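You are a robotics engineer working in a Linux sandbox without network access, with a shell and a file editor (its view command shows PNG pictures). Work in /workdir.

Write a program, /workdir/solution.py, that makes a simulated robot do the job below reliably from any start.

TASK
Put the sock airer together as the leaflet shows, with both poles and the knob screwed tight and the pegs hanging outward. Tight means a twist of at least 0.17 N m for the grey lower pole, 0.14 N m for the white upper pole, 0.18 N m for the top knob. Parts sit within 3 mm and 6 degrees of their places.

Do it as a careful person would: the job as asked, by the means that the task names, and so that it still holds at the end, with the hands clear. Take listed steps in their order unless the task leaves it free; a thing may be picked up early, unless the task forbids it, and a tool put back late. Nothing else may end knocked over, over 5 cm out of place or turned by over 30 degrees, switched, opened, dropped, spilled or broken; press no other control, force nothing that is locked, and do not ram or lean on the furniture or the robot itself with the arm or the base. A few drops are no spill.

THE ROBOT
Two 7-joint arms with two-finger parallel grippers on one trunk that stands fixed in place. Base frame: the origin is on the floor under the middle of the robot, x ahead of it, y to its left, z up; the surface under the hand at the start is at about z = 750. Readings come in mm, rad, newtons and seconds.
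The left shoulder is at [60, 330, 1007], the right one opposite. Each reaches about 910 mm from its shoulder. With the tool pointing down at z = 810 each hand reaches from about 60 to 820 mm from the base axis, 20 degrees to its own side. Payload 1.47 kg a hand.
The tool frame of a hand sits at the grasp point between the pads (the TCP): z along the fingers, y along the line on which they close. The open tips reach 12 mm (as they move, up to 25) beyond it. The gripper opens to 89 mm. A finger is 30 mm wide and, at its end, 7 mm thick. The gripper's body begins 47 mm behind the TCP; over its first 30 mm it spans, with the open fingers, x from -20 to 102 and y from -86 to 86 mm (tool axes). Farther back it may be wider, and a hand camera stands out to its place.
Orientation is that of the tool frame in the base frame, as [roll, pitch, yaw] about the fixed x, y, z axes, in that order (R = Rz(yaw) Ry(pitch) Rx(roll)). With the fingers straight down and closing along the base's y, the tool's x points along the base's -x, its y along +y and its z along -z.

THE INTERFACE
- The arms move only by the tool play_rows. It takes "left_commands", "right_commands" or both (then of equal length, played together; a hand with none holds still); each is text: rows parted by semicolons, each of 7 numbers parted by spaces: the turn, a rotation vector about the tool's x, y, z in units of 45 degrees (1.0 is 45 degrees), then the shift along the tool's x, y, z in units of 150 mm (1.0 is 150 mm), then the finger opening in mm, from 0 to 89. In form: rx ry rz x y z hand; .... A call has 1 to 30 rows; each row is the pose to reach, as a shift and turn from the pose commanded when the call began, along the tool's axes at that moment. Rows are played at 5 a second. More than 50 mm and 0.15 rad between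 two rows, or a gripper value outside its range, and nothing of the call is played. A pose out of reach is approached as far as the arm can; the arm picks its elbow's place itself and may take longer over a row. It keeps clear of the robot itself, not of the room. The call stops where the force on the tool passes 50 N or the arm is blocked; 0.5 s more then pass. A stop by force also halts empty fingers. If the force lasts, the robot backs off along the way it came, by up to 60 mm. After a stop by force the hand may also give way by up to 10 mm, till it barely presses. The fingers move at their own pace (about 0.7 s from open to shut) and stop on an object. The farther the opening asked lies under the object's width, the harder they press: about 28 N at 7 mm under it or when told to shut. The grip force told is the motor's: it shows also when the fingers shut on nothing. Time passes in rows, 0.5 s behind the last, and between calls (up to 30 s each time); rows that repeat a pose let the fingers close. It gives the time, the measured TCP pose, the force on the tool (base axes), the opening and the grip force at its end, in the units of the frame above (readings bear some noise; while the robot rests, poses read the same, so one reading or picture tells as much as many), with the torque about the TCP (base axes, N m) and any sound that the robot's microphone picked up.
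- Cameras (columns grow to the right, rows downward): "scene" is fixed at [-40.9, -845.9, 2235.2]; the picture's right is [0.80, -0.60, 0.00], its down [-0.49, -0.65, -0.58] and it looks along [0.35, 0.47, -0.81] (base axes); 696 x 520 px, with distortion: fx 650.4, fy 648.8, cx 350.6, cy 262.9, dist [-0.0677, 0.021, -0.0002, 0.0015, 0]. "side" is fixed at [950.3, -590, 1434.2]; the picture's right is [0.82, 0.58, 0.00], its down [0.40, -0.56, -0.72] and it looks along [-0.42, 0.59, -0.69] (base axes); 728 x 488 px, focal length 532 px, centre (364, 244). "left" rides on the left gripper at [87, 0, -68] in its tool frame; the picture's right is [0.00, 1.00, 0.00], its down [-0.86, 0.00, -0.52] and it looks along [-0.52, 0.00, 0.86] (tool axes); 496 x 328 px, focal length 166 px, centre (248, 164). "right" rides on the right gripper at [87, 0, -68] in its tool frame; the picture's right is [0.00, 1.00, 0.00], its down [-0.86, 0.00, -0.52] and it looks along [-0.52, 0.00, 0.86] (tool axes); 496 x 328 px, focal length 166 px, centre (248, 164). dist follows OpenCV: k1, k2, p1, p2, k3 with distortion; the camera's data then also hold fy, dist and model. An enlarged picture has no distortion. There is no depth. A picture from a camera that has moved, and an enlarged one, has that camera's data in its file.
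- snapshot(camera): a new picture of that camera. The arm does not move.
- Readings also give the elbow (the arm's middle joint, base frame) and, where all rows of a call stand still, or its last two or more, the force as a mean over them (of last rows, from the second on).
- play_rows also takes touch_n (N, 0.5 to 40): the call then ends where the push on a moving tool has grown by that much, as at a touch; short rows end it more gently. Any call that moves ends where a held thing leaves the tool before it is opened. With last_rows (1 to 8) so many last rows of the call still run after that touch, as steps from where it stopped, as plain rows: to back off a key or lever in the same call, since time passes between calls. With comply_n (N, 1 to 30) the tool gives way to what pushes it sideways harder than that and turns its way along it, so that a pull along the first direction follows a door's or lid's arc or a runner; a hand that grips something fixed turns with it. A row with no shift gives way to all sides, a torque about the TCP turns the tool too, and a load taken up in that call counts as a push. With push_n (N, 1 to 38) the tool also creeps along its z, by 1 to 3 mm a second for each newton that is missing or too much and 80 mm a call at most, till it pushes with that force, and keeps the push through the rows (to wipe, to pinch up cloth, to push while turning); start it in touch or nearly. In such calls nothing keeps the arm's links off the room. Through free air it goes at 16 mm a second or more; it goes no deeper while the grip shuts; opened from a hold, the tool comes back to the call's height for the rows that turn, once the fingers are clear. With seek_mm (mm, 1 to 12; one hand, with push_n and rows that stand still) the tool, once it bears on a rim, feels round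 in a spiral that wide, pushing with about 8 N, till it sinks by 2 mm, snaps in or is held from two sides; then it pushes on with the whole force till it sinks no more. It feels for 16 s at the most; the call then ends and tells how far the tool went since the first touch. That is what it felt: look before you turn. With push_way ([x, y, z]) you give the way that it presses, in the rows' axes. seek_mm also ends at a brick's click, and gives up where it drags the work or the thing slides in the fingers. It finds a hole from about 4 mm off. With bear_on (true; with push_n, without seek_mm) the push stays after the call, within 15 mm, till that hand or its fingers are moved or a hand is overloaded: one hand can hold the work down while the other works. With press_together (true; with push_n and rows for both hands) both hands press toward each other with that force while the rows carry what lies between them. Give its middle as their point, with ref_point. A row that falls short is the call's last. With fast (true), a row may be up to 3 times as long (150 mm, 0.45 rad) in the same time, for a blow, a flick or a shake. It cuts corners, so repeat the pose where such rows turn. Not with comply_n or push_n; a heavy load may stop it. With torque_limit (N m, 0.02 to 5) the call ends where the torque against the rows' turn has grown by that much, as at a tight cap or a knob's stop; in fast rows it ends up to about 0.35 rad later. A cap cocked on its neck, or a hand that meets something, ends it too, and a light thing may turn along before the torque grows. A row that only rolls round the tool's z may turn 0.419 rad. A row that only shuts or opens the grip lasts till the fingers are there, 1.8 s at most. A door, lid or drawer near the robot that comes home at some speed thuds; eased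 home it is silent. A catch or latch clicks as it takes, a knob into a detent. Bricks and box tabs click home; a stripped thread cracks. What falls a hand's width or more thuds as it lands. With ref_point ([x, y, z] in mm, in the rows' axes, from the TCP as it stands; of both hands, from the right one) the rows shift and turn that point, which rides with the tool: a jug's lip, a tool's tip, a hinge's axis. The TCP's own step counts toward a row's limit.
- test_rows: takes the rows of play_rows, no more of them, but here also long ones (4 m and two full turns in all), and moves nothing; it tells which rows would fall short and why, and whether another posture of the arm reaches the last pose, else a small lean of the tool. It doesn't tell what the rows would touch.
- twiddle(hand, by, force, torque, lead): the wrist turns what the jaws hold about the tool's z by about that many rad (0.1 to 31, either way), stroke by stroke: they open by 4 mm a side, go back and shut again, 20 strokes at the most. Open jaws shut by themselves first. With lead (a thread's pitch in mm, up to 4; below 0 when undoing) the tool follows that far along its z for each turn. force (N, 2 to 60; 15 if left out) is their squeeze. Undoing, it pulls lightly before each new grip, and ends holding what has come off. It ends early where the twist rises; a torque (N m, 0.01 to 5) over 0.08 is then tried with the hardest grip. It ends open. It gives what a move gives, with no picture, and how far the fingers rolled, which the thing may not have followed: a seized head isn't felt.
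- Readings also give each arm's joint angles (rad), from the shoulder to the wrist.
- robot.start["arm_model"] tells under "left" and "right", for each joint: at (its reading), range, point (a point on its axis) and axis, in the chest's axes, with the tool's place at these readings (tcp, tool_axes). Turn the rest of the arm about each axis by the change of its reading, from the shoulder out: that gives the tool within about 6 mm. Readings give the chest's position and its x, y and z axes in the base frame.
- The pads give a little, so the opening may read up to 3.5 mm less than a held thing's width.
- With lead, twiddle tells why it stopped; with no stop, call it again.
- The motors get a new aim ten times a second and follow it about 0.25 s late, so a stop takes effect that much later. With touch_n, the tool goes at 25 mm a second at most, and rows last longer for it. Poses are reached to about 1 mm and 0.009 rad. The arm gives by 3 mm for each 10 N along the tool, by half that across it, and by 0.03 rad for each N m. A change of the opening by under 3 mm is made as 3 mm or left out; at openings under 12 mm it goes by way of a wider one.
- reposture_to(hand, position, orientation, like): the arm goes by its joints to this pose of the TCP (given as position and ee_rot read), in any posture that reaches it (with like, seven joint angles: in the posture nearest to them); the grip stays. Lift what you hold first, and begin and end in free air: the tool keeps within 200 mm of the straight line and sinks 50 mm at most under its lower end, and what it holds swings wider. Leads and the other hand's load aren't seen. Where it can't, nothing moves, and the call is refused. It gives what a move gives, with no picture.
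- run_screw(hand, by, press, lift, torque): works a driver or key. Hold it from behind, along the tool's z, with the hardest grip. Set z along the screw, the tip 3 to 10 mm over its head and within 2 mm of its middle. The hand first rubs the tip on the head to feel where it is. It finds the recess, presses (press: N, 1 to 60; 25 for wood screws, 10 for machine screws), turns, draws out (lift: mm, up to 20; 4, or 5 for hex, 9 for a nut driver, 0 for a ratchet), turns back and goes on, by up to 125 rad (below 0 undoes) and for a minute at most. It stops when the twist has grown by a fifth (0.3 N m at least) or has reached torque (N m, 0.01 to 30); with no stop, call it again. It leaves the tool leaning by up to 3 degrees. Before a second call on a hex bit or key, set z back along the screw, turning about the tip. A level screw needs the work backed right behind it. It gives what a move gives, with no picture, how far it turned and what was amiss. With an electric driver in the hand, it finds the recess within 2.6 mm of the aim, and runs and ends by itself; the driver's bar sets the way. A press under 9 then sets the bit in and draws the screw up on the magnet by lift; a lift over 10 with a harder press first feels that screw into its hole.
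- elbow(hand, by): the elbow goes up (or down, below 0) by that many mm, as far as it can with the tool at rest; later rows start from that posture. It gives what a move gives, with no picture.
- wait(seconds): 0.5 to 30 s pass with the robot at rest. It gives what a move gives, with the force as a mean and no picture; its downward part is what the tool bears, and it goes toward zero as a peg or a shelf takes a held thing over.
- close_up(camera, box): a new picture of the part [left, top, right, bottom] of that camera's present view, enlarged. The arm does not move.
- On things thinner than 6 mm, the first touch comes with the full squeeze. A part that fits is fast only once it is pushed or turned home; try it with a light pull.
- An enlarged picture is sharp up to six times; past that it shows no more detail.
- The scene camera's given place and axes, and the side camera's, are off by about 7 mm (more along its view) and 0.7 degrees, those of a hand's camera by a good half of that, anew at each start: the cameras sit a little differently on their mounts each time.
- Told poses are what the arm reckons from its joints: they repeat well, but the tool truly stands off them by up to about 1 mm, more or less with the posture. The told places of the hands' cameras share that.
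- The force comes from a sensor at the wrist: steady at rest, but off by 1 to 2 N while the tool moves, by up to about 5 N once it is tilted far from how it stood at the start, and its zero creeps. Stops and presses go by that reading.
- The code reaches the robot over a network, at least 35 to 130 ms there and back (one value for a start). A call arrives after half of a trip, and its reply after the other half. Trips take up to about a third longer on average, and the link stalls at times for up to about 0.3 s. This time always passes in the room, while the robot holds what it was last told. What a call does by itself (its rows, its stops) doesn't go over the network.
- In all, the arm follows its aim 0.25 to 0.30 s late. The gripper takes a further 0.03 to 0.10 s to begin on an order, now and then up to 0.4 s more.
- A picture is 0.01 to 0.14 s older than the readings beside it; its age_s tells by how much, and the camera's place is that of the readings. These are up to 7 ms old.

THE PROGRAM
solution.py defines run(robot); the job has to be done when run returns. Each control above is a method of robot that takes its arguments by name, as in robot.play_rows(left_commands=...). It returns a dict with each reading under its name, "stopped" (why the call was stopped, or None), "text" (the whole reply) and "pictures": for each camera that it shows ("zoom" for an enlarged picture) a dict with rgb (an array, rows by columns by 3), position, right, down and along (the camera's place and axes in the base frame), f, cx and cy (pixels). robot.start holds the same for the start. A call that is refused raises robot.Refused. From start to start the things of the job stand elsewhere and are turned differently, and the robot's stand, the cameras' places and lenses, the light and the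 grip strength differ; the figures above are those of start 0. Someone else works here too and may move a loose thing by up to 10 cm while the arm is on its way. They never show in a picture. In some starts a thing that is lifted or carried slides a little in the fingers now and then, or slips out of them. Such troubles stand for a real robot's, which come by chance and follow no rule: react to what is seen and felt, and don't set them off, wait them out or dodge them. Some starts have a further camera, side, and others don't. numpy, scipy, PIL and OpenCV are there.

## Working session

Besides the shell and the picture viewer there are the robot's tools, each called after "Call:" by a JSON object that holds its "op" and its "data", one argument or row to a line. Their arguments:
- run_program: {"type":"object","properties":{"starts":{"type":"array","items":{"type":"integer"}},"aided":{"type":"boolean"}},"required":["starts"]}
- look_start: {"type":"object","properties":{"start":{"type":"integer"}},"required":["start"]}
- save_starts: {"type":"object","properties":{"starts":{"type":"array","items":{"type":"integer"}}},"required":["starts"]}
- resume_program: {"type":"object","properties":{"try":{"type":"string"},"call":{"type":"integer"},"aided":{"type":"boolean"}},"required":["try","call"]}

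Start 0 reads:
clock: 0.0
left_position: [485.3, 222.8, 997.3]
left_ee_rot: [3.142, 0.0, -3.142]
left_force: [0.0, 0.0, 0.0]
left_wrist_torque: [0.0, 0.0, 0.0]
left_grip_width: 88.8
left_grip_force: 0.1
left_joint angles: [1.651, -0.454, -1.22, 2.066, -0.445, 1.271, -2.534]
left_elbow: [117.9, 437.9, 1278.1]
right_position: [420.5, -193.3, 1082.8]
right_ee_rot: [3.142, 0.0, 3.141]
right_force: [0.0, 0.0, 0.0]
right_wrist_torque: [0.0, 0.0, 0.0]
right_grip_width: 88.8
right_grip_force: 0.0
right_joint angles: [1.421, -0.511, -0.81, 2.012, -0.365, 1.504, -2.435]
right_elbow: [81.1, -446.0, 1280.1]
chest position: [-0.1, -0.0, 1007.2]
chest axes: [[1.0, -0.0002, 0.0], [0.0002, 1.0, 0.0], [0.0, 0.0, 1.0]]
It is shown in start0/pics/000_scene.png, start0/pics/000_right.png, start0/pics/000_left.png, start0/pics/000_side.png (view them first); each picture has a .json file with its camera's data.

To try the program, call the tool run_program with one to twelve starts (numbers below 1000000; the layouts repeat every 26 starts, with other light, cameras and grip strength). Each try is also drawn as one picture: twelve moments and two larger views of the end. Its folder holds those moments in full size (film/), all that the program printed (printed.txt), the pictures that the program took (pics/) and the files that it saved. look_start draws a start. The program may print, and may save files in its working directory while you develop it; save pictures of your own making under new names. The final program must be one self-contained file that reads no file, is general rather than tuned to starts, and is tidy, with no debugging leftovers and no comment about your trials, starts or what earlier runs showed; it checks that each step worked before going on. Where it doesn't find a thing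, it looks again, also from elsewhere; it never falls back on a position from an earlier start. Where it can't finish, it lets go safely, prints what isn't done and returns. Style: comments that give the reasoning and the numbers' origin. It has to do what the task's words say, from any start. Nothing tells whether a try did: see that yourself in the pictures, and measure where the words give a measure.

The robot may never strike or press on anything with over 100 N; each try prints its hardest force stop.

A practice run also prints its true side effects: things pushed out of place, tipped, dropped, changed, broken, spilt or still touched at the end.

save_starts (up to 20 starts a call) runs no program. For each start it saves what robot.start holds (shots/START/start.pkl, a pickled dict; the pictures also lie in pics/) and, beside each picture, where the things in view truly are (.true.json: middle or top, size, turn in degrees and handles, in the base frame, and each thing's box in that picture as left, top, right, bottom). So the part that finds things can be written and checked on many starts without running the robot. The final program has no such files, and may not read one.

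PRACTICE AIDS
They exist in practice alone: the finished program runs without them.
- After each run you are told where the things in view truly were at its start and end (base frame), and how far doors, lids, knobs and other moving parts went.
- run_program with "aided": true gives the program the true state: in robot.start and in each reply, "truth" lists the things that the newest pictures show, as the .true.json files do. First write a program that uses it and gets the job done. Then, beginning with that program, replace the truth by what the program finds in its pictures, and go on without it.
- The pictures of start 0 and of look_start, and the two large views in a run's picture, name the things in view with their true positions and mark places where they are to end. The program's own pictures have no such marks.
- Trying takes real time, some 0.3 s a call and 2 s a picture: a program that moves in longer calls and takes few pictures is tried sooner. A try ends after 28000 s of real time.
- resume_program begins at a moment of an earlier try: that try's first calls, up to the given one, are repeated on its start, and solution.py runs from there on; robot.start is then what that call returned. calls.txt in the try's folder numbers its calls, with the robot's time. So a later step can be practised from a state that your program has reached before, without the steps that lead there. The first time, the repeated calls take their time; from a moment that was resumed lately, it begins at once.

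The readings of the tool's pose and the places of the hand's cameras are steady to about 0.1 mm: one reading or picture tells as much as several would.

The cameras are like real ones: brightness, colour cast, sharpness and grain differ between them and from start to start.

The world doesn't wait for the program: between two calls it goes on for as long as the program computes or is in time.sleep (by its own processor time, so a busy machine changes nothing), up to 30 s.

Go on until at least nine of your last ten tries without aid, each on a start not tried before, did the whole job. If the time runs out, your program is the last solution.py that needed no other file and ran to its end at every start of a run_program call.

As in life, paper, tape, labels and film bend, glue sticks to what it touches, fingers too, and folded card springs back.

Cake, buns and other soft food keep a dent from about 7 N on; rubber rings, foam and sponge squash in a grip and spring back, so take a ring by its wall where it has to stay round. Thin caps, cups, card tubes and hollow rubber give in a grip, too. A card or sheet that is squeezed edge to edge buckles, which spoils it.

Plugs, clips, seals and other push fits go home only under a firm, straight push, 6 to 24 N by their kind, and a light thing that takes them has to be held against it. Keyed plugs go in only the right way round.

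```bash
cd /workdir; ls -laR . | head -50; for f in start0/pics/*.json; do echo $f; cat $f; echo; done; nproc; free -g
```

```text
.:
total 16
drwxr-xr-x  4 agent agent 4096 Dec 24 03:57 .
drwxr-xr-x 22 root  root  4096 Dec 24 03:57 ..
drwxr-xr-x  2 agent agent 4096 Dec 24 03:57 pics
drwxr-xr-x  3 agent agent 4096 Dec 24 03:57 start0

./pics:
total 8
drwxr-xr-x 2 agent agent 4096 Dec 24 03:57 .
drwxr-xr-x 4 agent agent 4096 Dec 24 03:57 ..

./start0:
total 12
drwxr-xr-x 3 agent agent 4096 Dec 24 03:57 .
drwxr-xr-x 4 agent agent 4096 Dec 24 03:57 ..
drwxr-xr-x 2 agent agent 4096 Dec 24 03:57 pics

./start0/pics:
total 1600
drwxr-xr-x 2 agent agent   4096 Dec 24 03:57 .
drwxr-xr-x 3 agent agent   4096 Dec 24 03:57 ..
-rw-r--r-- 1 agent agent    193 Jan  1  1970 000_left.json
-rw-r--r-- 1 agent agent 259801 Jan  1  1970 000_left.png
-rw-r--r-- 1 agent agent    194 Jan  1  1970 000_right.json
-rw-r--r-- 1 agent agent 235923 Jan  1  1970 000_right.png
-rw-r--r-- 1 agent agent    275 Jan  1  1970 000_scene.json
-rw-r--r-- 1 agent agent 597989 Jan  1  1970 000_scene.png
-rw-r--r-- 1 agent agent    194 Jan  1  1970 000_side.json
-rw-r--r-- 1 agent agent 516057 Jan  1  1970 000_side.png
start0/pics/000_left.json
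{"position": [398.6, 222.8, 1064.1], "right": [0.002, 1.0, -0.0001], "down": [0.8547, -0.0017, 0.5192], "along": [0.5192, -0.001, -0.8547], "f": 166.1, "cx": 248.0, "cy": 164.0, "age_s": 0.018}
start0/pics/000_right.json
{"position": [333.6, -193.7, 1150.4], "right": [0.0012, 1.0, -0.0001], "down": [0.8546, -0.001, 0.5192], "along": [0.5192, -0.0007, -0.8546], "f": 166.1, "cx": 248.0, "cy": 164.0, "age_s": 0.04}
start0/pics/000_scene.json
{"position": [-40.9, -845.9, 2235.2], "right": [0.7975, -0.6033, 0.0], "down": [-0.4897, -0.6474, -0.5841], "along": [0.3524, 0.4658, -0.8117], "f": 650.4, "cx": 350.6, "cy": 262.9, "fy": 648.8, "dist": [-0.0677, 0.021, -0.0002, 0.0015, 0], "model": "radial", "age_s": 0.029}
start0/pics/000_side.json
{"position": [950.3, -590.0, 1434.2], "right": [0.8174, 0.576, 0.0], "down": [0.3974, -0.5639, -0.7239], "along": [-0.417, 0.5918, -0.6899], "f": 532.5, "cx": 364.0, "cy": 244.0, "age_s": 0.026}
2
               total        used        free      shared  buff/cache   available
Mem:               3           0           3           0           0           3
Swap:              0           0           0
```

View /workdir/start0/pics/000_scene.png

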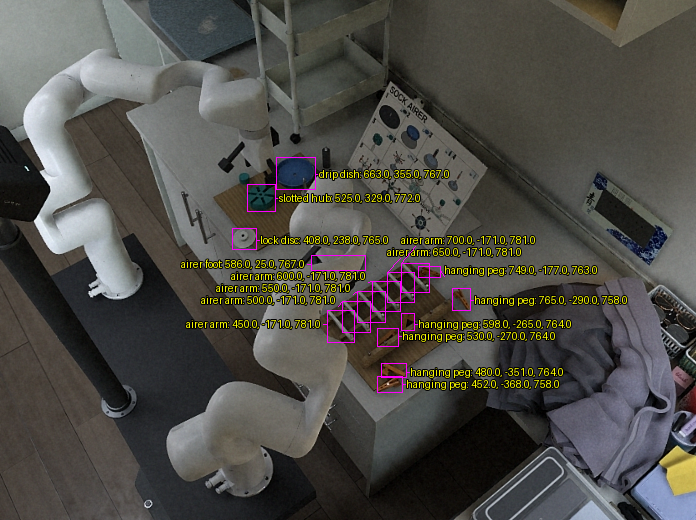

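View /workdir/start0/pics/000_right.png

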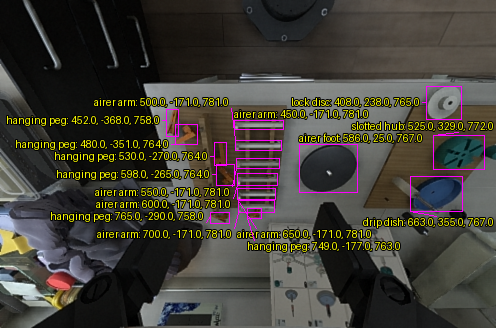

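View /workdir/start0/pics/000_left.png

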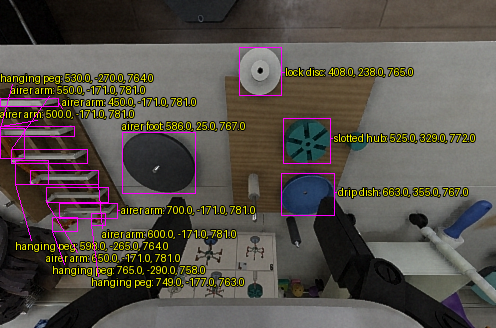

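View /workdir/start0/pics/000_side.png

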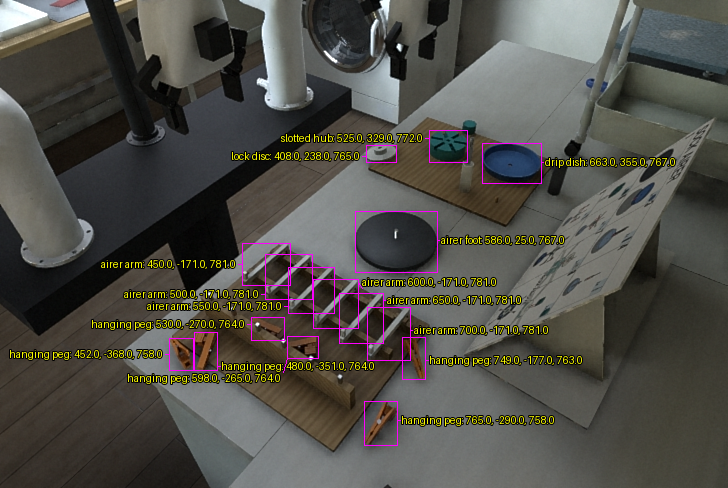

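```bash
cd /workdir; cat > solution.py <<'EOF'
import json, numpy as np
from PIL import Image
def run(robot):
    s = robot.start
    for k,v in s.items():
        if k!='pictures': print(k, ':', v)
    print([m for m in dir(robot) if not m.startswith('_')])
    for i,(cam,box) in enumerate([('scene',[340,75,500,240]),('scene',[370,80,450,160]),('scene',[410,120,490,200]),('scene',[345,130,425,210]),('scene',[390,160,470,240]),('side',[350,100,580,240]),('side',[150,230,450,460]),('side',[340,195,450,280])]):
        r = robot.close_up(camera=cam, box=box)
        print(r['text'])
        print({k:(v if k!='rgb' else v.shape) for k,v in r['pictures']['zoom'].items()})
EOF
```

```text
(no output)
```

Call:
{"op": "run_program", "data": {
  "starts": [0],
  "aided": true
}}

```text
start 0: the program ran to its end; ended at 1 s after 8 calls; force stops 0; side effects: none; picture: runs/001_start0/film.png
truly, at the start (base frame, mm): airer foot middle [586.0, 25.0, 767.0], turned -131.0 degrees; drip dish middle [663.0, 355.0, 767.0], turned 90.0 degrees; slotted hub middle [525.0, 329.0, 772.0], turned 76.0 degrees; lock disc middle [408.0, 238.0, 765.0], turned 127.0 degrees; airer arm middle [450.0, -171.0, 781.0], turned -90.0 degrees; hanging peg middle [452.0, -368.0, 758.0], turned 163.0 degrees; airer arm middle [500.0, -171.0, 781.0], turned -90.0 degrees; hanging peg middle [480.0, -351.0, 764.0], turned 28.0 degrees; airer arm middle [550.0, -171.0, 781.0], turned -90.0 degrees; hanging peg middle [530.0, -270.0, 764.0], turned 93.0 degrees; airer arm middle [600.0, -171.0, 781.0], turned -90.0 degrees; hanging peg middle [598.0, -265.0, 764.0], turned 132.0 degrees; airer arm middle [650.0, -171.0, 781.0], turned -90.0 degrees; hanging peg middle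 [765.0, -290.0, 758.0], turned -93.0 degrees; airer arm middle [700.0, -171.0, 781.0], turned -90.0 degrees; hanging peg middle [749.0, -177.0, 763.0], turned -35.0 degrees
truly, at the end (base frame, mm): airer foot middle [586.0, 25.0, 767.0], turned -131.0 degrees; drip dish middle [663.0, 355.0, 767.0], turned 90.0 degrees; slotted hub middle [525.0, 329.0, 772.0], turned 76.0 degrees; lock disc middle [408.0, 238.0, 765.0], turned 127.0 degrees; airer arm middle [450.0, -171.0, 781.0], turned -90.0 degrees; hanging peg middle [452.0, -368.0, 758.0], turned 163.0 degrees; airer arm middle [500.0, -171.0, 781.0], turned -90.0 degrees; hanging peg middle [480.0, -351.0, 764.0], turned 28.0 degrees; airer arm middle [550.0, -171.0, 781.0], turned -90.0 degrees; hanging peg middle [530.0, -270.0, 764.0], turned 93.0 degrees; airer arm middle [600.0, -171.0, 781.0], turned -90.0 degrees; hanging peg middle [598.0, -265.0, 764.0], turned 132.0 degrees; airer arm middle [650.0, -171.0, 781.0], turned -90.0 degrees; hanging peg middle [765.0, -290.0, 758.0], turned -93.0 degrees; airer arm middle [700.0, -171.0, 781.0], turned -90.0 degrees; hanging peg middle [749.0, -177.0, 763.0], turned -35.0 degrees
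 -0.0009], [-0.0001, 1.0, -0.0004], [0.0009, -0.0004, -1.0]]}}
['Refused', 'start']
3.10 times; it has an f, cx and cy of its own
{'position': array([ -40.9, -845.9, 2235.2]), 'right': array([ 0.7975, -0.6033,  0.    ]), 'down': array([-0.4897, -0.6474, -0.5841]), 'along': array([ 0.3524,  0.4658, -0.8117]), 'f': 2014.9, 'cx': 131.4, 'cy': 588.1, 'age_s': 0.029, 'rgb': (517, 696, 3)}
6.37 times; it has an f, cx and cy of its own
{'position': array([ -40.9, -845.9, 2235.2]), 'right': array([ 0.7975, -0.6033,  0.    ]), 'down': array([-0.4897, -0.6474, -0.5841]), 'along': array([ 0.3524,  0.4658, -0.8117]), 'f': 4144.5, 'cx': -32.3, 'cy': 1175.7, 'age_s': 0.039, 'rgb': (517, 696, 3)}
6.39 times; it has an f, cx and cy of its own
{'position': array([ -40.9, -845.9, 2235.2]), 'right': array([ 0.7975, -0.6033,  0.    ]), 'down': array([-0.4897, -0.6474, -0.5841]), 'along': array([ 0.3524,  0.4658, -0.8117]), 'f': 4157.4, 'cx': -289.6, 'cy': 920.4, 'age_s': 0.036, 'rgb': (517, 696, 3)}
6.41 times; it has an f, cx and cy of its own
{'position': array([ -40.9, -845.9, 2235.2]), 'right': array([ 0.7975, -0.6033,  0.    ]), 'down': array([-0.4897, -0.6474, -0.5841]), 'along': array([ 0.3524,  0.4658, -0.8117]), 'f': 4170.4, 'cx': 126.7, 'cy': 857.0, 'age_s': 0.022, 'rgb': (517, 696, 3)}
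6.42 times; it has an f, cx and cy of its own
{'position': array([ -40.9, -845.9, 2235.2]), 'right': array([ 0.7975, -0.6033,  0.    ]), 'down': array([-0.4897, -0.6474, -0.5841]), 'along': array([ 0.3524,  0.4658, -0.8117]), 'f': 4174.7, 'cx': -162.8, 'cy': 664.4, 'age_s': 0.042, 'rgb': (517, 696, 3)}
3.17 times; it has an f, cx and cy of its own
{'position': array([ 950.3, -590. , 1434.2]), 'right': array([0.8174, 0.576 , 0.    ]), 'down': array([ 0.3974, -0.5639, -0.7239]), 'along': array([-0.417 ,  0.5918, -0.6899]), 'f': 1685.4, 'cx': 44.3, 'cy': 478.2, 'age_s': 0.036, 'rgb': (488, 728, 3)}
2.12 times; it has an f, cx and cy of its own
{'position': array([ 950.3, -590. , 1434.2]), 'right': array([0.8174, 0.576 , 0.    ]), 'down': array([ 0.3974, -0.5639, -0.7239]), 'along': array([-0.417 ,  0.5918, -0.6899]), 'f': 1129.7, 'cx': 499.8, 'cy': 29.7, 'age_s': 0.033, 'rgb': (488, 728, 3)}
5.74 times; it has an f, cx and cy of its own
{'position': array([ 950.3, -590. , 1434.2]), 'right': array([0.8174, 0.576 , 0.    ]), 'down': array([ 0.3974, -0.5639, -0.7239]), 'along': array([-0.417 ,  0.5918, -0.6899]), 'f': 3057.0, 'cx': 186.0, 'cy': 281.3, 'age_s': 0.053, 'rgb': (488, 728, 3)}
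```

Call:
{"op": "save_starts", "data": {
  "starts": [0,1,2,3,4,5,6,7,8,9,10,11,12]
}}

```text
shots/0: start.pkl, pics/000_scene.true.json, pics/000_right.true.json, pics/000_left.true.json, pics/000_side.true.json
shots/1: start.pkl, pics/000_scene.true.json, pics/000_right.true.json, pics/000_left.true.json, pics/000_side.true.json
shots/2: start.pkl, pics/000_scene.true.json, pics/000_right.true.json, pics/000_left.true.json, pics/000_side.true.json
shots/3: start.pkl, pics/000_scene.true.json, pics/000_right.true.json, pics/000_left.true.json, pics/000_side.true.json
shots/4: start.pkl, pics/000_scene.true.json, pics/000_right.true.json, pics/000_left.true.json, pics/000_side.true.json
shots/5: start.pkl, pics/000_scene.true.json, pics/000_right.true.json, pics/000_left.true.json, pics/000_side.true.json
shots/6: start.pkl, pics/000_scene.true.json, pics/000_right.true.json, pics/000_left.true.json, pics/000_side.true.json
shots/7: start.pkl, pics/000_scene.true.json, pics/000_right.true.json, pics/000_left.true.json, pics/000_side.true.json
shots/8: start.pkl, pics/000_scene.true.json, pics/000_right.true.json, pics/000_left.true.json, pics/000_side.true.json
shots/9: start.pkl, pics/000_scene.true.json, pics/000_right.true.json, pics/000_left.true.json, pics/000_side.true.json
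shots/10: start.pkl, pics/000_scene.true.json, pics/000_right.true.json, pics/000_left.true.json, pics/000_side.true.json
shots/11: start.pkl, pics/000_scene.true.json, pics/000_right.true.json, pics/000_left.true.json, pics/000_side.true.json
shots/12: start.pkl, pics/000_scene.true.json, pics/000_right.true.json, pics/000_left.true.json, pics/000_side.true.json
```

```bash
cd /workdir; ls -R runs/001_start0; head -c 9000 runs/001_start0/printed.txt; cat runs/001_start0/calls.txt; cat shots/0/pics/000_left.true.json
```

```text
runs/001_start0:
calls.txt
film
film.png
pics
printed.txt
solution.py

runs/001_start0/film:
00_0s.png
01_0s.png
02_0s.png
03_0s.png
04_0s.png
05_0s.png
06_1s.png
07_1s.png
08_1s.png
09_1s.png
10_1s.png
11_1s.png

runs/001_start0/pics:
000_left.json
000_left.png
000_right.json
000_right.png
000_scene.json
000_scene.png
000_side.json
000_side.png
001_zoom.json
001_zoom.png
002_zoom.json
002_zoom.png
003_zoom.json
003_zoom.png
004_zoom.json
004_zoom.png
005_zoom.json
005_zoom.png
006_zoom.json
006_zoom.png
007_zoom.json
007_zoom.png
008_zoom.json
008_zoom.png
stopped : None
text : clock: 0.0
left_position: [485.3, 222.8, 997.3]
left_ee_rot: [3.142, 0.0, -3.142]
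left_force: [0.0, 0.0, 0.0]
left_wrist_torque: [0.0, 0.0, 0.0]
left_grip_width: 88.8
left_grip_force: 0.1
left_joint angles: [1.651, -0.454, -1.22, 2.066, -0.445, 1.271, -2.534]
left_elbow: [117.9, 437.9, 1278.1]
right_position: [420.5, -193.3, 1082.8]
right_ee_rot: [3.142, 0.0, 3.141]
right_force: [0.0, 0.0, 0.0]
right_wrist_torque: [0.0, 0.0, 0.0]
right_grip_width: 88.8
right_grip_force: 0.0
right_joint angles: [1.421, -0.511, -0.81, 2.012, -0.365, 1.504, -2.435]
right_elbow: [81.1, -446.0, 1280.1]
chest position: [-0.1, -0.0, 1007.2]
chest axes: [[1.0, -0.0002, 0.0], [0.0002, 1.0, 0.0], [0.0, 0.0, 1.0]]
clock : 0.0
left_position : [485.3, 222.8, 997.3]
left_ee_rot : [3.142, 0.0, -3.142]
left_force : [0.0, 0.0, 0.0]
left_wrist_torque : [0.0, 0.0, 0.0]
left_grip_width : 88.8
left_grip_force : 0.1
left_joint angles : [1.651, -0.454, -1.22, 2.066, -0.445, 1.271, -2.534]
left_elbow : [117.9, 437.9, 1278.1]
right_position : [420.5, -193.3, 1082.8]
right_ee_rot : [3.142, 0.0, 3.141]
right_force : [0.0, 0.0, 0.0]
right_wrist_torque : [0.0, 0.0, 0.0]
right_grip_width : 88.8
right_grip_force : 0.0
right_joint angles : [1.421, -0.511, -0.81, 2.012, -0.365, 1.504, -2.435]
right_elbow : [81.1, -446.0, 1280.1]
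chest position : [-0.1, -0.0, 1007.2]
chest axes : [[1.0, -0.0002, 0.0], [0.0002, 1.0, 0.0], [0.0, 0.0, 1.0]]
truth : [{'name': 'airer foot', 'centre': [586.0, 25.0, 767.0], 'size': [150.0, 150.0, 34.0], 'yaw': -131.0, 'tilt': 0, 'foot_top_z': [750.0, 784.0]}, {'name': 'drip dish', 'centre': [663.0, 355.0, 767.0], 'size': [122.0, 122.0, 18.0], 'yaw': 90.0, 'tilt': 0, 'foot_top_z': [758.0, 776.0]}, {'name': 'slotted hub', 'centre': [525.0, 329.0, 772.0], 'size': [79.0, 80.0, 28.0], 'yaw': 76.0, 'tilt': 0, 'foot_top_z': [758.0, 786.0]}, {'name': 'lock disc', 'centre': [408.0, 238.0, 765.0], 'size': [68.0, 68.0, 16.0], 'yaw': 127.0, 'tilt': 12, 'foot_top_z': [747.0, 782.0]}, {'name': 'airer arm', 'centre': [450.0, -171.0, 781.0], 'size': [107.0, 8.0, 43.0], 'yaw': -90.0, 'tilt': 0, 'foot_top_z': [760.0, 803.0]}, {'name': 'hanging peg', 'centre': [452.0, -368.0, 758.0], 'size': [29.0, 17.0, 60.0], 'yaw': 163.0, 'tilt': 66, 'foot_top_z': [733.0, 783.0]}, {'name': 'airer arm', 'centre': [500.0, -171.0, 781.0], 'size': [107.0, 8.0, 43.0], 'yaw': -90.0, 'tilt': 0, 'foot_top_z': [760.0, 803.0]}, {'name': 'hanging peg', 'centre': [480.0, -351.0, 764.0], 'size': [29.0, 17.0, 60.0], 'yaw': 28.0, 'tilt': 86, 'foot_top_z': [754.0, 775.0]}, {'name': 'airer arm', 'centre': [550.0, -171.0, 781.0], 'size': [107.0, 8.0, 43.0], 'yaw': -90.0, 'tilt': 0, 'foot_top_z': [760.0, 803.0]}, {'name': 'hanging peg', 'centre': [530.0, -270.0, 764.0], 'size': [29.0, 17.0, 60.0], 'yaw': 93.0, 'tilt': 86, 'foot_top_z': [754.0, 775.0]}, {'name': 'airer arm', 'centre': [600.0, -171.0, 781.0], 'size': [107.0, 8.0, 43.0], 'yaw': -90.0, 'tilt': 0, 'foot_top_z': [760.0, 803.0]}, {'name': 'hanging peg', 'centre': [598.0, -265.0, 764.0], 'size': [29.0, 17.0, 60.0], 'yaw': 132.0, 'tilt': 86, 'foot_top_z': [754.0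, 775.0]}, {'name': 'airer arm', 'centre': [650.0, -171.0, 781.0], 'size': [107.0, 8.0, 43.0], 'yaw': -90.0, 'tilt': 0, 'foot_top_z': [760.0, 803.0]}, {'name': 'hanging peg', 'centre': [765.0, -290.0, 758.0], 'size': [29.0, 17.0, 60.0], 'yaw': -93.0, 'tilt': 66, 'foot_top_z': [733.0, 783.0]}, {'name': 'airer arm', 'centre': [700.0, -171.0, 781.0], 'size': [107.0, 8.0, 43.0], 'yaw': -90.0, 'tilt': 0, 'foot_top_z': [760.0, 803.0]}, {'name': 'hanging peg', 'centre': [749.0, -177.0, 763.0], 'size': [29.0, 17.0, 60.0], 'yaw': -35.0, 'tilt': 56, 'foot_top_z': [735.0, 792.0]}]
arm_model : {'left': {'at': [1.65108, -0.45291, -1.21929, 2.06717, -0.44454, 1.2699, -2.53439], 'range': [[-3.05433, 3.05433], [-2.02458, 2.05949], [-3.05433, 3.05433], [-0.05236, 3.15905], [-3.05433, 3.05433], [-1.65806, 3.10669], [-3.05433, 3.05433]], 'point': [[60.0, 330.0, 0.0], [60.0, 330.0, 0.0], [70.3, 457.8, 263.5], [118.1, 437.7, 271.4], [422.8, 266.5, 236.9], [422.8, 266.5, 236.9], [485.2, 223.0, 140.0]], 'axis': [[0.0, 0.0, -1.0], [0.9968, -0.0802, 0.0], [-0.0351, -0.4362, -0.8992], [0.4109, 0.8138, -0.4109], [-0.7844, 0.5453, 0.2957], [0.5708, 0.8211, 0.0], [-0.0006, 0.0005, 1.0]], 'slides': [False, False, False, False, False, False, False], 'tcp': [485.3, 223.0, -9.8], 'tool_axes': [[-1.0, 0.0003, -0.0006], [0.0003, 1.0, -0.0005], [0.0006, -0.0005, -1.0]]}, 'right': {'at': [1.42157, -0.51208, -0.80913, 2.01219, -0.36425, 1.50378, -2.43526], 'range': [[-3.05433, 3.05433], [-2.02458, 2.05949], [-3.05433, 3.05433], [-0.05236, 3.15905], [-3.05433, 3.05433], [-1.65806, 3.10669], [-3.05433, 3.05433]], 'point': [[60.0, -330.0, 0.0], [60.0, -330.0, 0.0], [38.7, -472.0, 255.4], [80.9, -446.4, 273.2], [362.5, -242.4, 322.6], [362.5, -242.4, 322.6], [420.3, -193.1, 225.6]], 'axis': [[0.0, 0.0, 1.0], [-0.9889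, 0.1487, 0.0], [-0.0729, -0.4846, 0.8717], [-0.5886, 0.7265, 0.3546], [0.7591, 0.6476, -0.0667], [-0.6491, 0.7607, -0.0008], [0.0009, -0.0004, -1.0]], 'slides': [False, False, False, False, False, False, False], 'tcp': [420.5, -193.2, 75.8], 'tool_axes': [[-1.0, -0.0001, -0.0009], [-0.0001, 1.0, -0.0004], [0.0009, -0.0004, -1.0]]}}
['Refused', 'start']
3.10 times; it has an f, cx and cy of its own
{'position': array([ -40.9, -845.9, 2235.2]), 'right': array([ 0.7975, -0.6033,  0.    ]), 'down': array([-0.4897, -0.6474, -0.5841]), 'along': array([ 0.3524,  0.4658, -0.8117]), 'f': 2014.9, 'cx': 131.4, 'cy': 588.1, 'age_s': 0.029, 'rgb': (517, 696, 3)}
6.37 times; it has an f, cx and cy of its own
{'position': array([ -40.9, -845.9, 2235.2]), 'right': array([ 0.7975, -0.6033,  0.    ]), 'down': array([-0.4897, -0.6474, -0.5841]), 'along': array([ 0.3524,  0.4658, -0.8117]), 'f': 4144.5, 'cx': -32.3, 'cy': 1175.7, 'age_s': 0.039, 'rgb': (517, 696, 3)}
6.39 times; it has an f, cx and cy of its own
{'position': array([ -40.9, -845.9, 2235.2]), 'right': array([ 0.7975, -0.6033,  0.    ]), 'down': array([-0.4897, -0.6474, -0.5841]), 'along': array([ 0.3524,  0.4658, -0.8117]), 'f': 4157.4, 'cx': -289.6, 'cy': 920.4, 'age_s': 0.036, 'rgb': (517, 696, 3)}
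6.41 times; it has an f, cx and cy of its own
{'position': array([ -40.9, -845.9, 2235.2]), 'right': array([ 0.7975, -0.6033,  0.    ]), 'down': array([-0.4897, -0.6474, -0.5841]), 'along': array([ 0.3524,  0.4658, -0.8117]), 'f': 4170.4, 'cx': 126.7, 'cy': 857.0, 'age_s': 0.022, 'rgb': (517, 696, 3)}
6.42 times; it has an f, cx and cy of its own
{'position': array([ -40.9, -845.9, 2235.2]), 'right': array([ 0.7975, -0.6033,  0.    ]), 'down': array([-0.4897, -0.6474, -0.5841]), 'along': array([ 0.3524,  0.4658, -0.8117]), 'f': 4174.7, 'cx': -162.8, 'cy': 664.4, 'age_s': 0.042, 'rgb': (517, 696, 3)}
3.17 times; it has an f, cx and cy of its own
{'position': array([ 950.3, -590. , 1434.2]), 'right': array([0.8174, 0.576 , 0.    ]), 'down': array([ 0.3974, -0.5639, -0.7239]), 'along': array([-0.417 ,  0.5918, -0.6899]), 'f': 1685.4, 'cx': 44.3, 'cy': 478.2, 'age_s': 0.036, 'rgb': (488, 728, 3)}
2.12 times; it has an f, cx and cy of its own
{'position': array([ 950.3, -590. , 1434.2]), 'right': array([0.8174, 0.576 , 0.    ]), 'down': array([ 0.3974, -0.5639, -0.7239]), 'along': array([-0.417 ,  0.5918, -0.6899]), 'f': 1129.7, 'cx': 499.8, 'cy': 29.7, 'age_s': 0.033, 'rgb': (488, 728, 3)}
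5.74 times; it has an f, cx and cy of its own
{'position': array([ 950.3, -590. , 1434.2]), 'right': array([0.8174, 0.576 , 0.    ]), 'down': array([ 0.3974, -0.5639, -0.7239]), 'along': array([-0.417 ,  0.5918, -0.6899]), 'f': 3057.0, 'cx': 186.0, 'cy': 281.3, 'age_s': 0.053, 'rgb': (488, 728, 3)}
1 0.1 s close_up
2 0.2 s close_up
3 0.3 s close_up
4 0.5 s close_up
5 0.6 s close_up
6 0.7 s close_up
7 0.9 s close_up
8 1.1 s close_up
{"time_s": 0.0, "things": [{"name": "airer foot", "centre": [586.0, 25.0, 767.0], "size": [150.0, 150.0, 34.0], "yaw": -131.0, "tilt": 0, "foot_top_z": [750.0, 784.0], "box": [122, 132, 195, 193]}, {"name": "drip dish", "centre": [663.0, 355.0, 767.0], "size": [122.0, 122.0, 18.0], "yaw": 90.0, "tilt": 0, "foot_top_z": [758.0, 776.0], "box": [281, 173, 334, 215]}, {"name": "slotted hub", "centre": [525.0, 329.0, 772.0], "size": [79.0, 80.0, 28.0], "yaw": 76.0, "tilt": 0, "foot_top_z": [758.0, 786.0], "box": [283, 118, 330, 163]}, {"name": "lock disc", "centre": [408.0, 238.0, 765.0], "size": [68.0, 68.0, 16.0], "yaw": 127.0, "tilt": 12, "foot_top_z": [747.0, 782.0], "box": [239, 47, 281, 95]}, {"name": "airer arm", "centre": [450.0, -171.0, 781.0], "size": [107.0, 8.0, 43.0], "yaw": -90.0, "tilt": 0, "foot_top_z": [760.0, 803.0], "box": [0, 98, 58, 106]}, {"name": "hanging peg", "centre": [452.0, -368.0, 758.0], "size": [29.0, 17.0, 60.0], "yaw": 163.0, "tilt": 66, "foot_top_z": [733.0, 783.0]}, {"name": "airer arm", "centre": [500.0, -171.0, 781.0], "size": [107.0, 8.0, 43.0], "yaw": -90.0, "tilt": 0, "foot_top_z": [760.0, 803.0], "box": [0, 126, 74, 136]}, {"name": "hanging peg", "centre": [480.0, -351.0, 764.0], "size": [29.0, 17.0, 60.0], "yaw": 28.0, "tilt": 86, "foot_top_z": [754.0, 775.0]}, {"name": "airer arm", "centre": [550.0, -171.0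, 781.0], "size": [107.0, 8.0, 43.0], "yaw": -90.0, "tilt": 0, "foot_top_z": [760.0, 803.0], "box": [11, 149, 87, 163]}, {"name": "hanging peg", "centre": [530.0, -270.0, 764.0], "size": [29.0, 17.0, 60.0], "yaw": 93.0, "tilt": 86, "foot_top_z": [754.0, 775.0], "box": [0, 128, 24, 158]}, {"name": "airer arm", "centre": [600.0, -171.0, 781.0], "size": [107.0, 8.0, 43.0], "yaw": -90.0, "tilt": 0, "foot_top_z": [760.0, 803.0], "box": [30, 170, 98, 184]}, {"name": "hanging peg", "centre": [598.0, -265.0, 764.0], "size": [29.0, 17.0, 60.0], "yaw": 132.0, "tilt": 86, "foot_top_z": [754.0, 775.0], "box": [15, 160, 48, 184]}, {"name": "airer arm", "centre": [650.0, -171.0, 781.0], "size": [107.0, 8.0, 43.0], "yaw": -90.0, "tilt": 0, "foot_top_z": [760.0, 803.0], "box": [46, 187, 108, 202]}, {"name": "hanging peg", "centre": [765.0, -290.0, 758.0], "size": [29.0, 17.0, 60.0], "yaw": -93.0, "tilt": 66, "foot_top_z": [733.0, 783.0], "box": [52, 217, 77, 231]}, {"name": "airer arm", "centre": [700.0, -171.0, 781.0], "size": [107.0, 8.0, 43.0], "yaw": -90.0, "tilt": 0, "foot_top_z": [760.0, 803.0], "box": [59, 203, 117, 218]}, {"name": "hanging peg", "centre": [749.0, -177.0, 763.0], "size": [29.0, 17.0, 60.0], "yaw": -35.0, "tilt": 56, "foot_top_z": [735.0, 792.0], "box": [91, 213, 105, 225]}]}
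```

View /workdir/runs/001_start0/film.png

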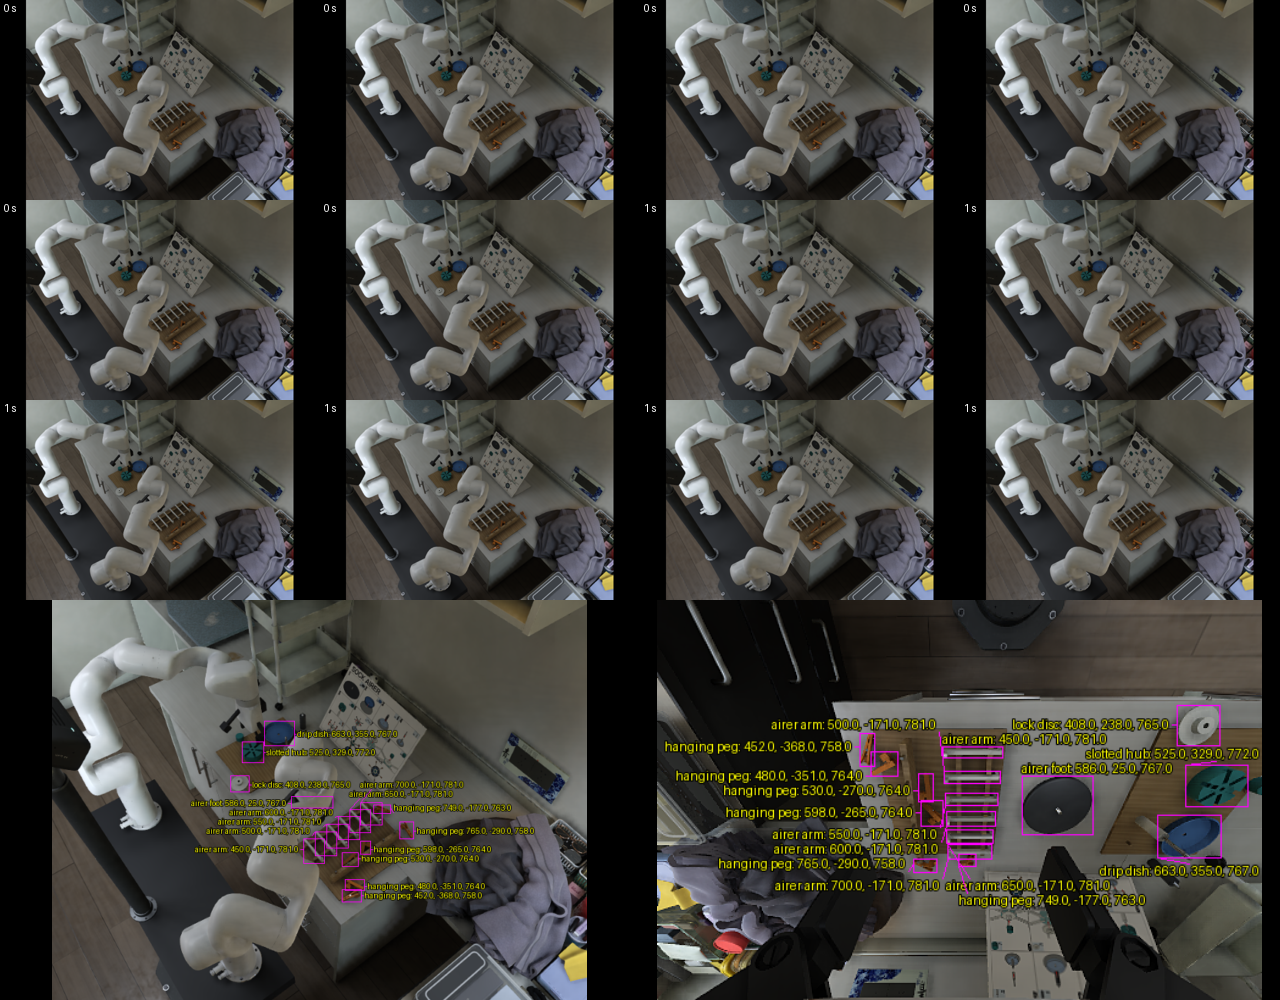

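View /workdir/runs/001_start0/pics/001_zoom.png

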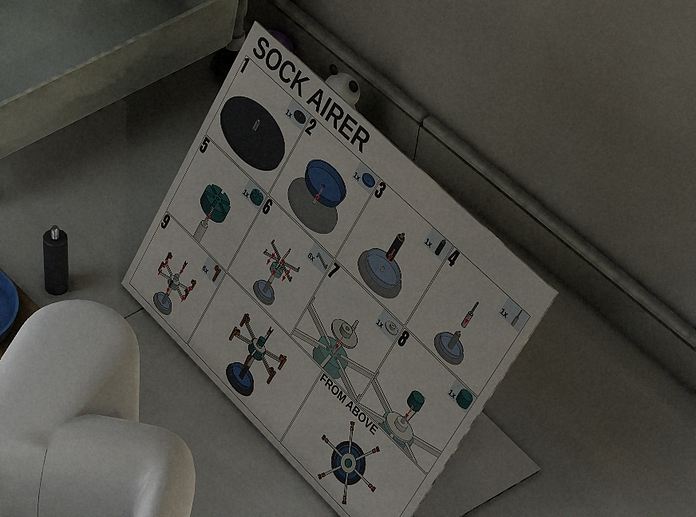

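View /workdir/runs/001_start0/pics/006_zoom.png

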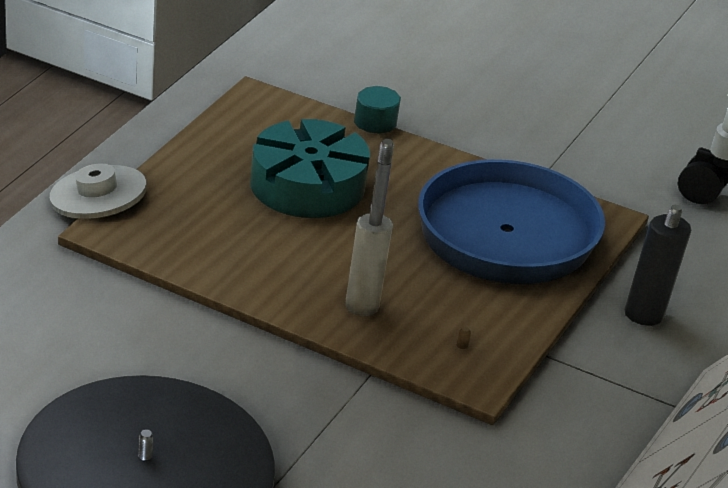

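View /workdir/runs/001_start0/pics/007_zoom.png

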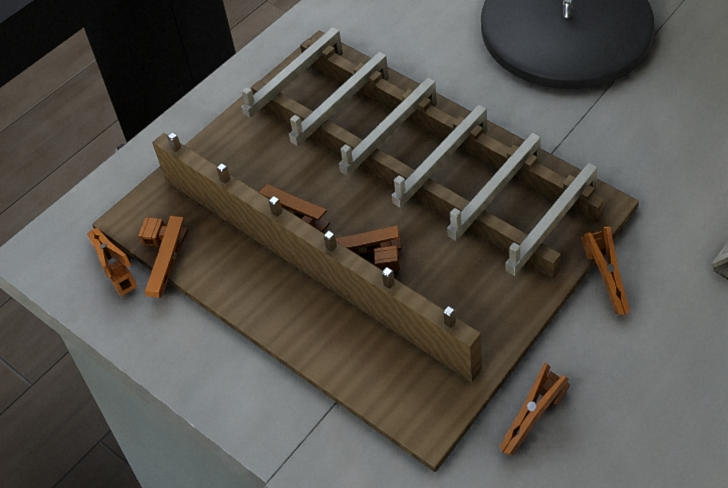

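```bash
cd /workdir; cat > mont.py <<'EOF'
import sys, numpy as np
from PIL import Image, ImageDraw
def mont(ims, cols, out, labels=None, scale=1.0):
    ims=[Image.open(i).convert('RGB') if isinstance(i,str) else (Image.fromarray(i) if isinstance(i,np.ndarray) else i) for i in ims]
    if scale!=1: ims=[i.resize((int(i.width*scale),int(i.height*scale)),Image.LANCZOS) for i in ims]
    w=max(i.width for i in ims); h=max(i.height for i in ims)
    rows=(len(ims)+cols-1)//cols
    M=Image.new('RGB',(w*cols,h*rows))
    d=ImageDraw.Draw(M)
    for k,i in enumerate(ims):
        M.paste(i,((k%cols)*w,(k//cols)*h))
        if labels: d.text(((k%cols)*w+3,(k//cols)*h+3),str(labels[k]),fill=(255,255,0))
    M.save(out)
if __name__=='__main__':
    mont(sys.argv[4:],int(sys.argv[2]),sys.argv[1],labels=[a.split('/')[-1] for a in sys.argv[4:]],scale=float(sys.argv[3]))
EOF
python3 -c "
import pickle,mont
S=[pickle.load(open(f'shots/{i}/start.pkl','rb')) for i in range(13)]
mont.mont([s['pictures']['side']['rgb'] for s in S[1:7]],2,'pics/a.png',labels=range(1,7))
mont.mont([s['pictures']['scene']['rgb'] for s in S[1:7]],2,'pics/b.png',labels=range(1,7))
import json
for i in range(13):
    T={}
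    for c in ['scene','left','right','side']:
        for t in json.load(open(f'shots/{i}/pics/000_{c}.true.json'))['things']:
            T[(t['name'],tuple(t['centre']))]=t
    print('start',i,S[i]['left_position'],S[i]['right_position'],S[i]['chest position'],S[i]['pictures']['scene']['position'],S[i]['pictures']['left']['f'],S[i]['pictures']['left']['rgb'].shape)
    for k in sorted(T):
        t=T[k]
        if i<4: print('   ',t['name'],t['centre'],t['size'],t['yaw'],t['tilt'])
"; python3 -c "import cv2, scipy, numpy; print(cv2.__version__, scipy.__version__, numpy.__version__)"; python3 --version; pip list 2>/dev/null
```

```text
start 0 [485.3, 222.8, 997.3] [420.5, -193.3, 1082.8] [-0.1, -0.0, 1007.2] [ -40.9 -845.9 2235.2] 166.1 (328, 496, 3)
    airer arm [450.0, -171.0, 781.0] [107.0, 8.0, 43.0] -90.0 0
    airer arm [500.0, -171.0, 781.0] [107.0, 8.0, 43.0] -90.0 0
    airer arm [550.0, -171.0, 781.0] [107.0, 8.0, 43.0] -90.0 0
    airer arm [600.0, -171.0, 781.0] [107.0, 8.0, 43.0] -90.0 0
    airer arm [650.0, -171.0, 781.0] [107.0, 8.0, 43.0] -90.0 0
    airer arm [700.0, -171.0, 781.0] [107.0, 8.0, 43.0] -90.0 0
    airer foot [586.0, 25.0, 767.0] [150.0, 150.0, 34.0] -131.0 0
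    drip dish [663.0, 355.0, 767.0] [122.0, 122.0, 18.0] 90.0 0
    hanging peg [452.0, -368.0, 758.0] [29.0, 17.0, 60.0] 163.0 66
    hanging peg [480.0, -351.0, 764.0] [29.0, 17.0, 60.0] 28.0 86
    hanging peg [530.0, -270.0, 764.0] [29.0, 17.0, 60.0] 93.0 86
    hanging peg [598.0, -265.0, 764.0] [29.0, 17.0, 60.0] 132.0 86
    hanging peg [749.0, -177.0, 763.0] [29.0, 17.0, 60.0] -35.0 56
    hanging peg [765.0, -290.0, 758.0] [29.0, 17.0, 60.0] -93.0 66
    lock disc [408.0, 238.0, 765.0] [68.0, 68.0, 16.0] 127.0 12
    slotted hub [525.0, 329.0, 772.0] [79.0, 80.0, 28.0] 76.0 0
start 1 [377.9, 102.6, 1066.8] [416.7, -201.2, 1082.3] [0.2, 0.1, 1007.0] [ 139.3 -959.4 1646.2] 166.1 (328, 496, 3)
    airer arm [455.0, -177.0, 781.0] [107.0, 8.0, 43.0] -95.0 0
    airer arm [505.0, -181.0, 781.0] [107.0, 8.0, 43.0] -95.0 0
    airer arm [555.0, -185.0, 781.0] [107.0, 8.0, 43.0] -95.0 0
    airer arm [605.0, -189.0, 781.0] [107.0, 8.0, 43.0] -95.0 0
    airer arm [655.0, -194.0, 781.0] [107.0, 8.0, 43.0] -95.0 0
    airer arm [701.0, -197.0, 781.0] [107.0, 8.0, 43.0] -102.0 0
    airer foot [677.0, 2.0, 767.0] [150.0, 150.0, 34.0] -16.0 0
    drip dish [693.0, 289.0, 767.0] [122.0, 122.0, 18.0] 161.0 0
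    hanging peg [407.0, -250.0, 762.0] [29.0, 17.0, 60.0] -98.0 99
    hanging peg [481.0, -379.0, 761.0] [29.0, 17.0, 60.0] 146.0 74
    hanging peg [552.0, -399.0, 756.0] [29.0, 17.0, 60.0] 106.0 86
    hanging peg [608.0, -385.0, 761.0] [29.0, 17.0, 60.0] 59.0 93
    hanging peg [740.0, -262.0, 762.0] [29.0, 17.0, 60.0] -46.0 74
    hanging peg [774.0, -181.0, 758.0] [29.0, 17.0, 60.0] 179.0 66
    lock disc [479.0, 185.0, 766.0] [68.0, 68.0, 16.0] 14.0 0
    slotted hub [470.0, 336.0, 772.0] [79.0, 80.0, 28.0] -7.0 0
start 2 [453.3, 95.5, 1029.8] [440.0, -362.7, 1068.4] [-0.1, -0.1, 1007.0] [ 282.4 -878.  1379.9] 166.1 (328, 496, 3)
    airer arm [491.0, -324.0, 781.0] [107.0, 8.0, 43.0] -89.0 0
    airer arm [541.0, -323.0, 781.0] [107.0, 8.0, 43.0] -89.0 0
    airer arm [591.0, -322.0, 781.0] [107.0, 8.0, 43.0] -89.0 0
    airer arm [641.0, -321.0, 781.0] [107.0, 8.0, 43.0] -89.0 0
    airer arm [691.0, -319.0, 781.0] [107.0, 8.0, 43.0] -89.0 0
    airer arm [741.0, -318.0, 781.0] [107.0, 8.0, 43.0] -89.0 0
    airer foot [676.0, -104.0, 767.0] [150.0, 150.0, 34.0] 168.0 0
    drip dish [751.0, 222.0, 767.0] [122.0, 122.0, 18.0] 172.0 0
    hanging peg [461.0, -418.0, 764.0] [29.0, 17.0, 60.0] 95.0 86
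    hanging peg [484.0, -542.0, 756.0] [29.0, 17.0, 60.0] 72.0 86
    hanging peg [524.0, -448.0, 792.0] [29.0, 17.0, 60.0] -100.0 7
    hanging peg [589.0, -507.0, 763.0] [29.0, 17.0, 60.0] -64.0 56
    hanging peg [829.0, -284.0, 758.0] [29.0, 17.0, 60.0] 136.0 66
    hanging peg [839.0, -362.0, 758.0] [29.0, 17.0, 60.0] -59.0 66
    lock disc [472.0, 137.0, 766.0] [68.0, 68.0, 16.0] 42.0 0
    slotted hub [545.0, 260.0, 772.0] [79.0, 80.0, 28.0] 5.0 0
start 3 [389.6, 39.9, 1053.2] [390.1, -308.9, 1074.8] [0.1, 0.2, 1007.2] [ 431.3  618.3 1593.3] 166.1 (328, 496, 3)
    airer arm [442.0, -272.0, 781.0] [107.0, 8.0, 43.0] -90.0 0
    airer arm [492.0, -272.0, 781.0] [107.0, 8.0, 43.0] -90.0 0
    airer arm [542.0, -273.0, 781.0] [107.0, 8.0, 43.0] -90.0 0
    airer arm [592.0, -273.0, 781.0] [107.0, 8.0, 43.0] -90.0 0
    airer arm [642.0, -273.0, 781.0] [107.0, 8.0, 43.0] -90.0 0
    airer arm [692.0, -273.0, 781.0] [107.0, 8.0, 43.0] -90.0 0
    airer foot [647.0, -78.0, 767.0] [150.0, 150.0, 34.0] 115.0 0
    drip dish [663.0, 255.0, 767.0] [122.0, 122.0, 18.0] 90.0 0
    hanging peg [417.0, -378.0, 761.0] [29.0, 17.0, 60.0] 3.0 76
    hanging peg [435.0, -434.0, 764.0] [29.0, 17.0, 60.0] 41.0 86
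    hanging peg [512.0, -454.0, 763.0] [29.0, 17.0, 60.0] -61.0 56
    hanging peg [665.0, -490.0, 756.0] [29.0, 17.0, 60.0] 59.0 86
    hanging peg [732.0, -254.0, 762.0] [29.0, 17.0, 60.0] 176.0 86
    hanging peg [768.0, -394.0, 758.0] [29.0, 17.0, 60.0] -142.0 66
    lock disc [458.0, 226.0, 766.0] [68.0, 68.0, 16.0] 178.0 0
    slotted hub [498.0, 336.0, 771.0] [79.0, 80.0, 28.0] -163.0 11
start 4 [378.6, 100.0, 1091.8] [464.2, -336.2, 1019.5] [-0.1, -0.2, 1007.0] [  73.3 1296.6 1794.9] 166.1 (328, 496, 3)
start 5 [452.0, 99.8, 1044.4] [416.5, -334.6, 1080.1] [0.0, -0.1, 1007.0] [  890.5 -1172.7  2100.4] 166.1 (328, 496, 3)
start 6 [490.4, 82.3, 1024.1] [448.0, -302.8, 1003.6] [-0.3, -0.0, 1007.1] [ 535.6  646.5 1442.8] 166.1 (328, 496, 3)
start 7 [465.2, 262.5, 1004.5] [450.3, -668.0, 1041.7] [0.1, 0.1, 1006.9] [ 315.6  575.2 1738.9] 166.1 (328, 496, 3)
start 8 [350.2, 174.8, 1098.2] [440.1, -144.1, 1042.4] [-0.0, 0.1, 1007.1] [ 106.5 1350.2 1958. ] 166.1 (328, 496, 3)
start 9 [451.2, 103.2, 1047.4] [448.3, -340.7, 1056.5] [0.1, 0.1, 1007.0] [   52.2 -1097.6  1602.4] 166.1 (328, 496, 3)
start 10 [432.8, 163.3, 1035.8] [423.5, -186.1, 1081.8] [0.1, 0.0, 1007.0] [ -46.   777.2 2291.3] 166.1 (328, 496, 3)
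start 11 [435.9, 156.3, 1030.9] [379.9, -264.4, 1101.0] [0.1, -0.0, 1007.0] [  81.8  658.6 1374.5] 166.1 (328, 496, 3)
start 12 [389.7, 40.1, 1097.5] [282.3, -663.2, 1045.1] [0.1, 0.1, 1007.0] [  804.9 -1051.3  1875.7] 166.1 (328, 496, 3)
4.12.0 1.16.1 2.3.5
Python 3.13.15
```

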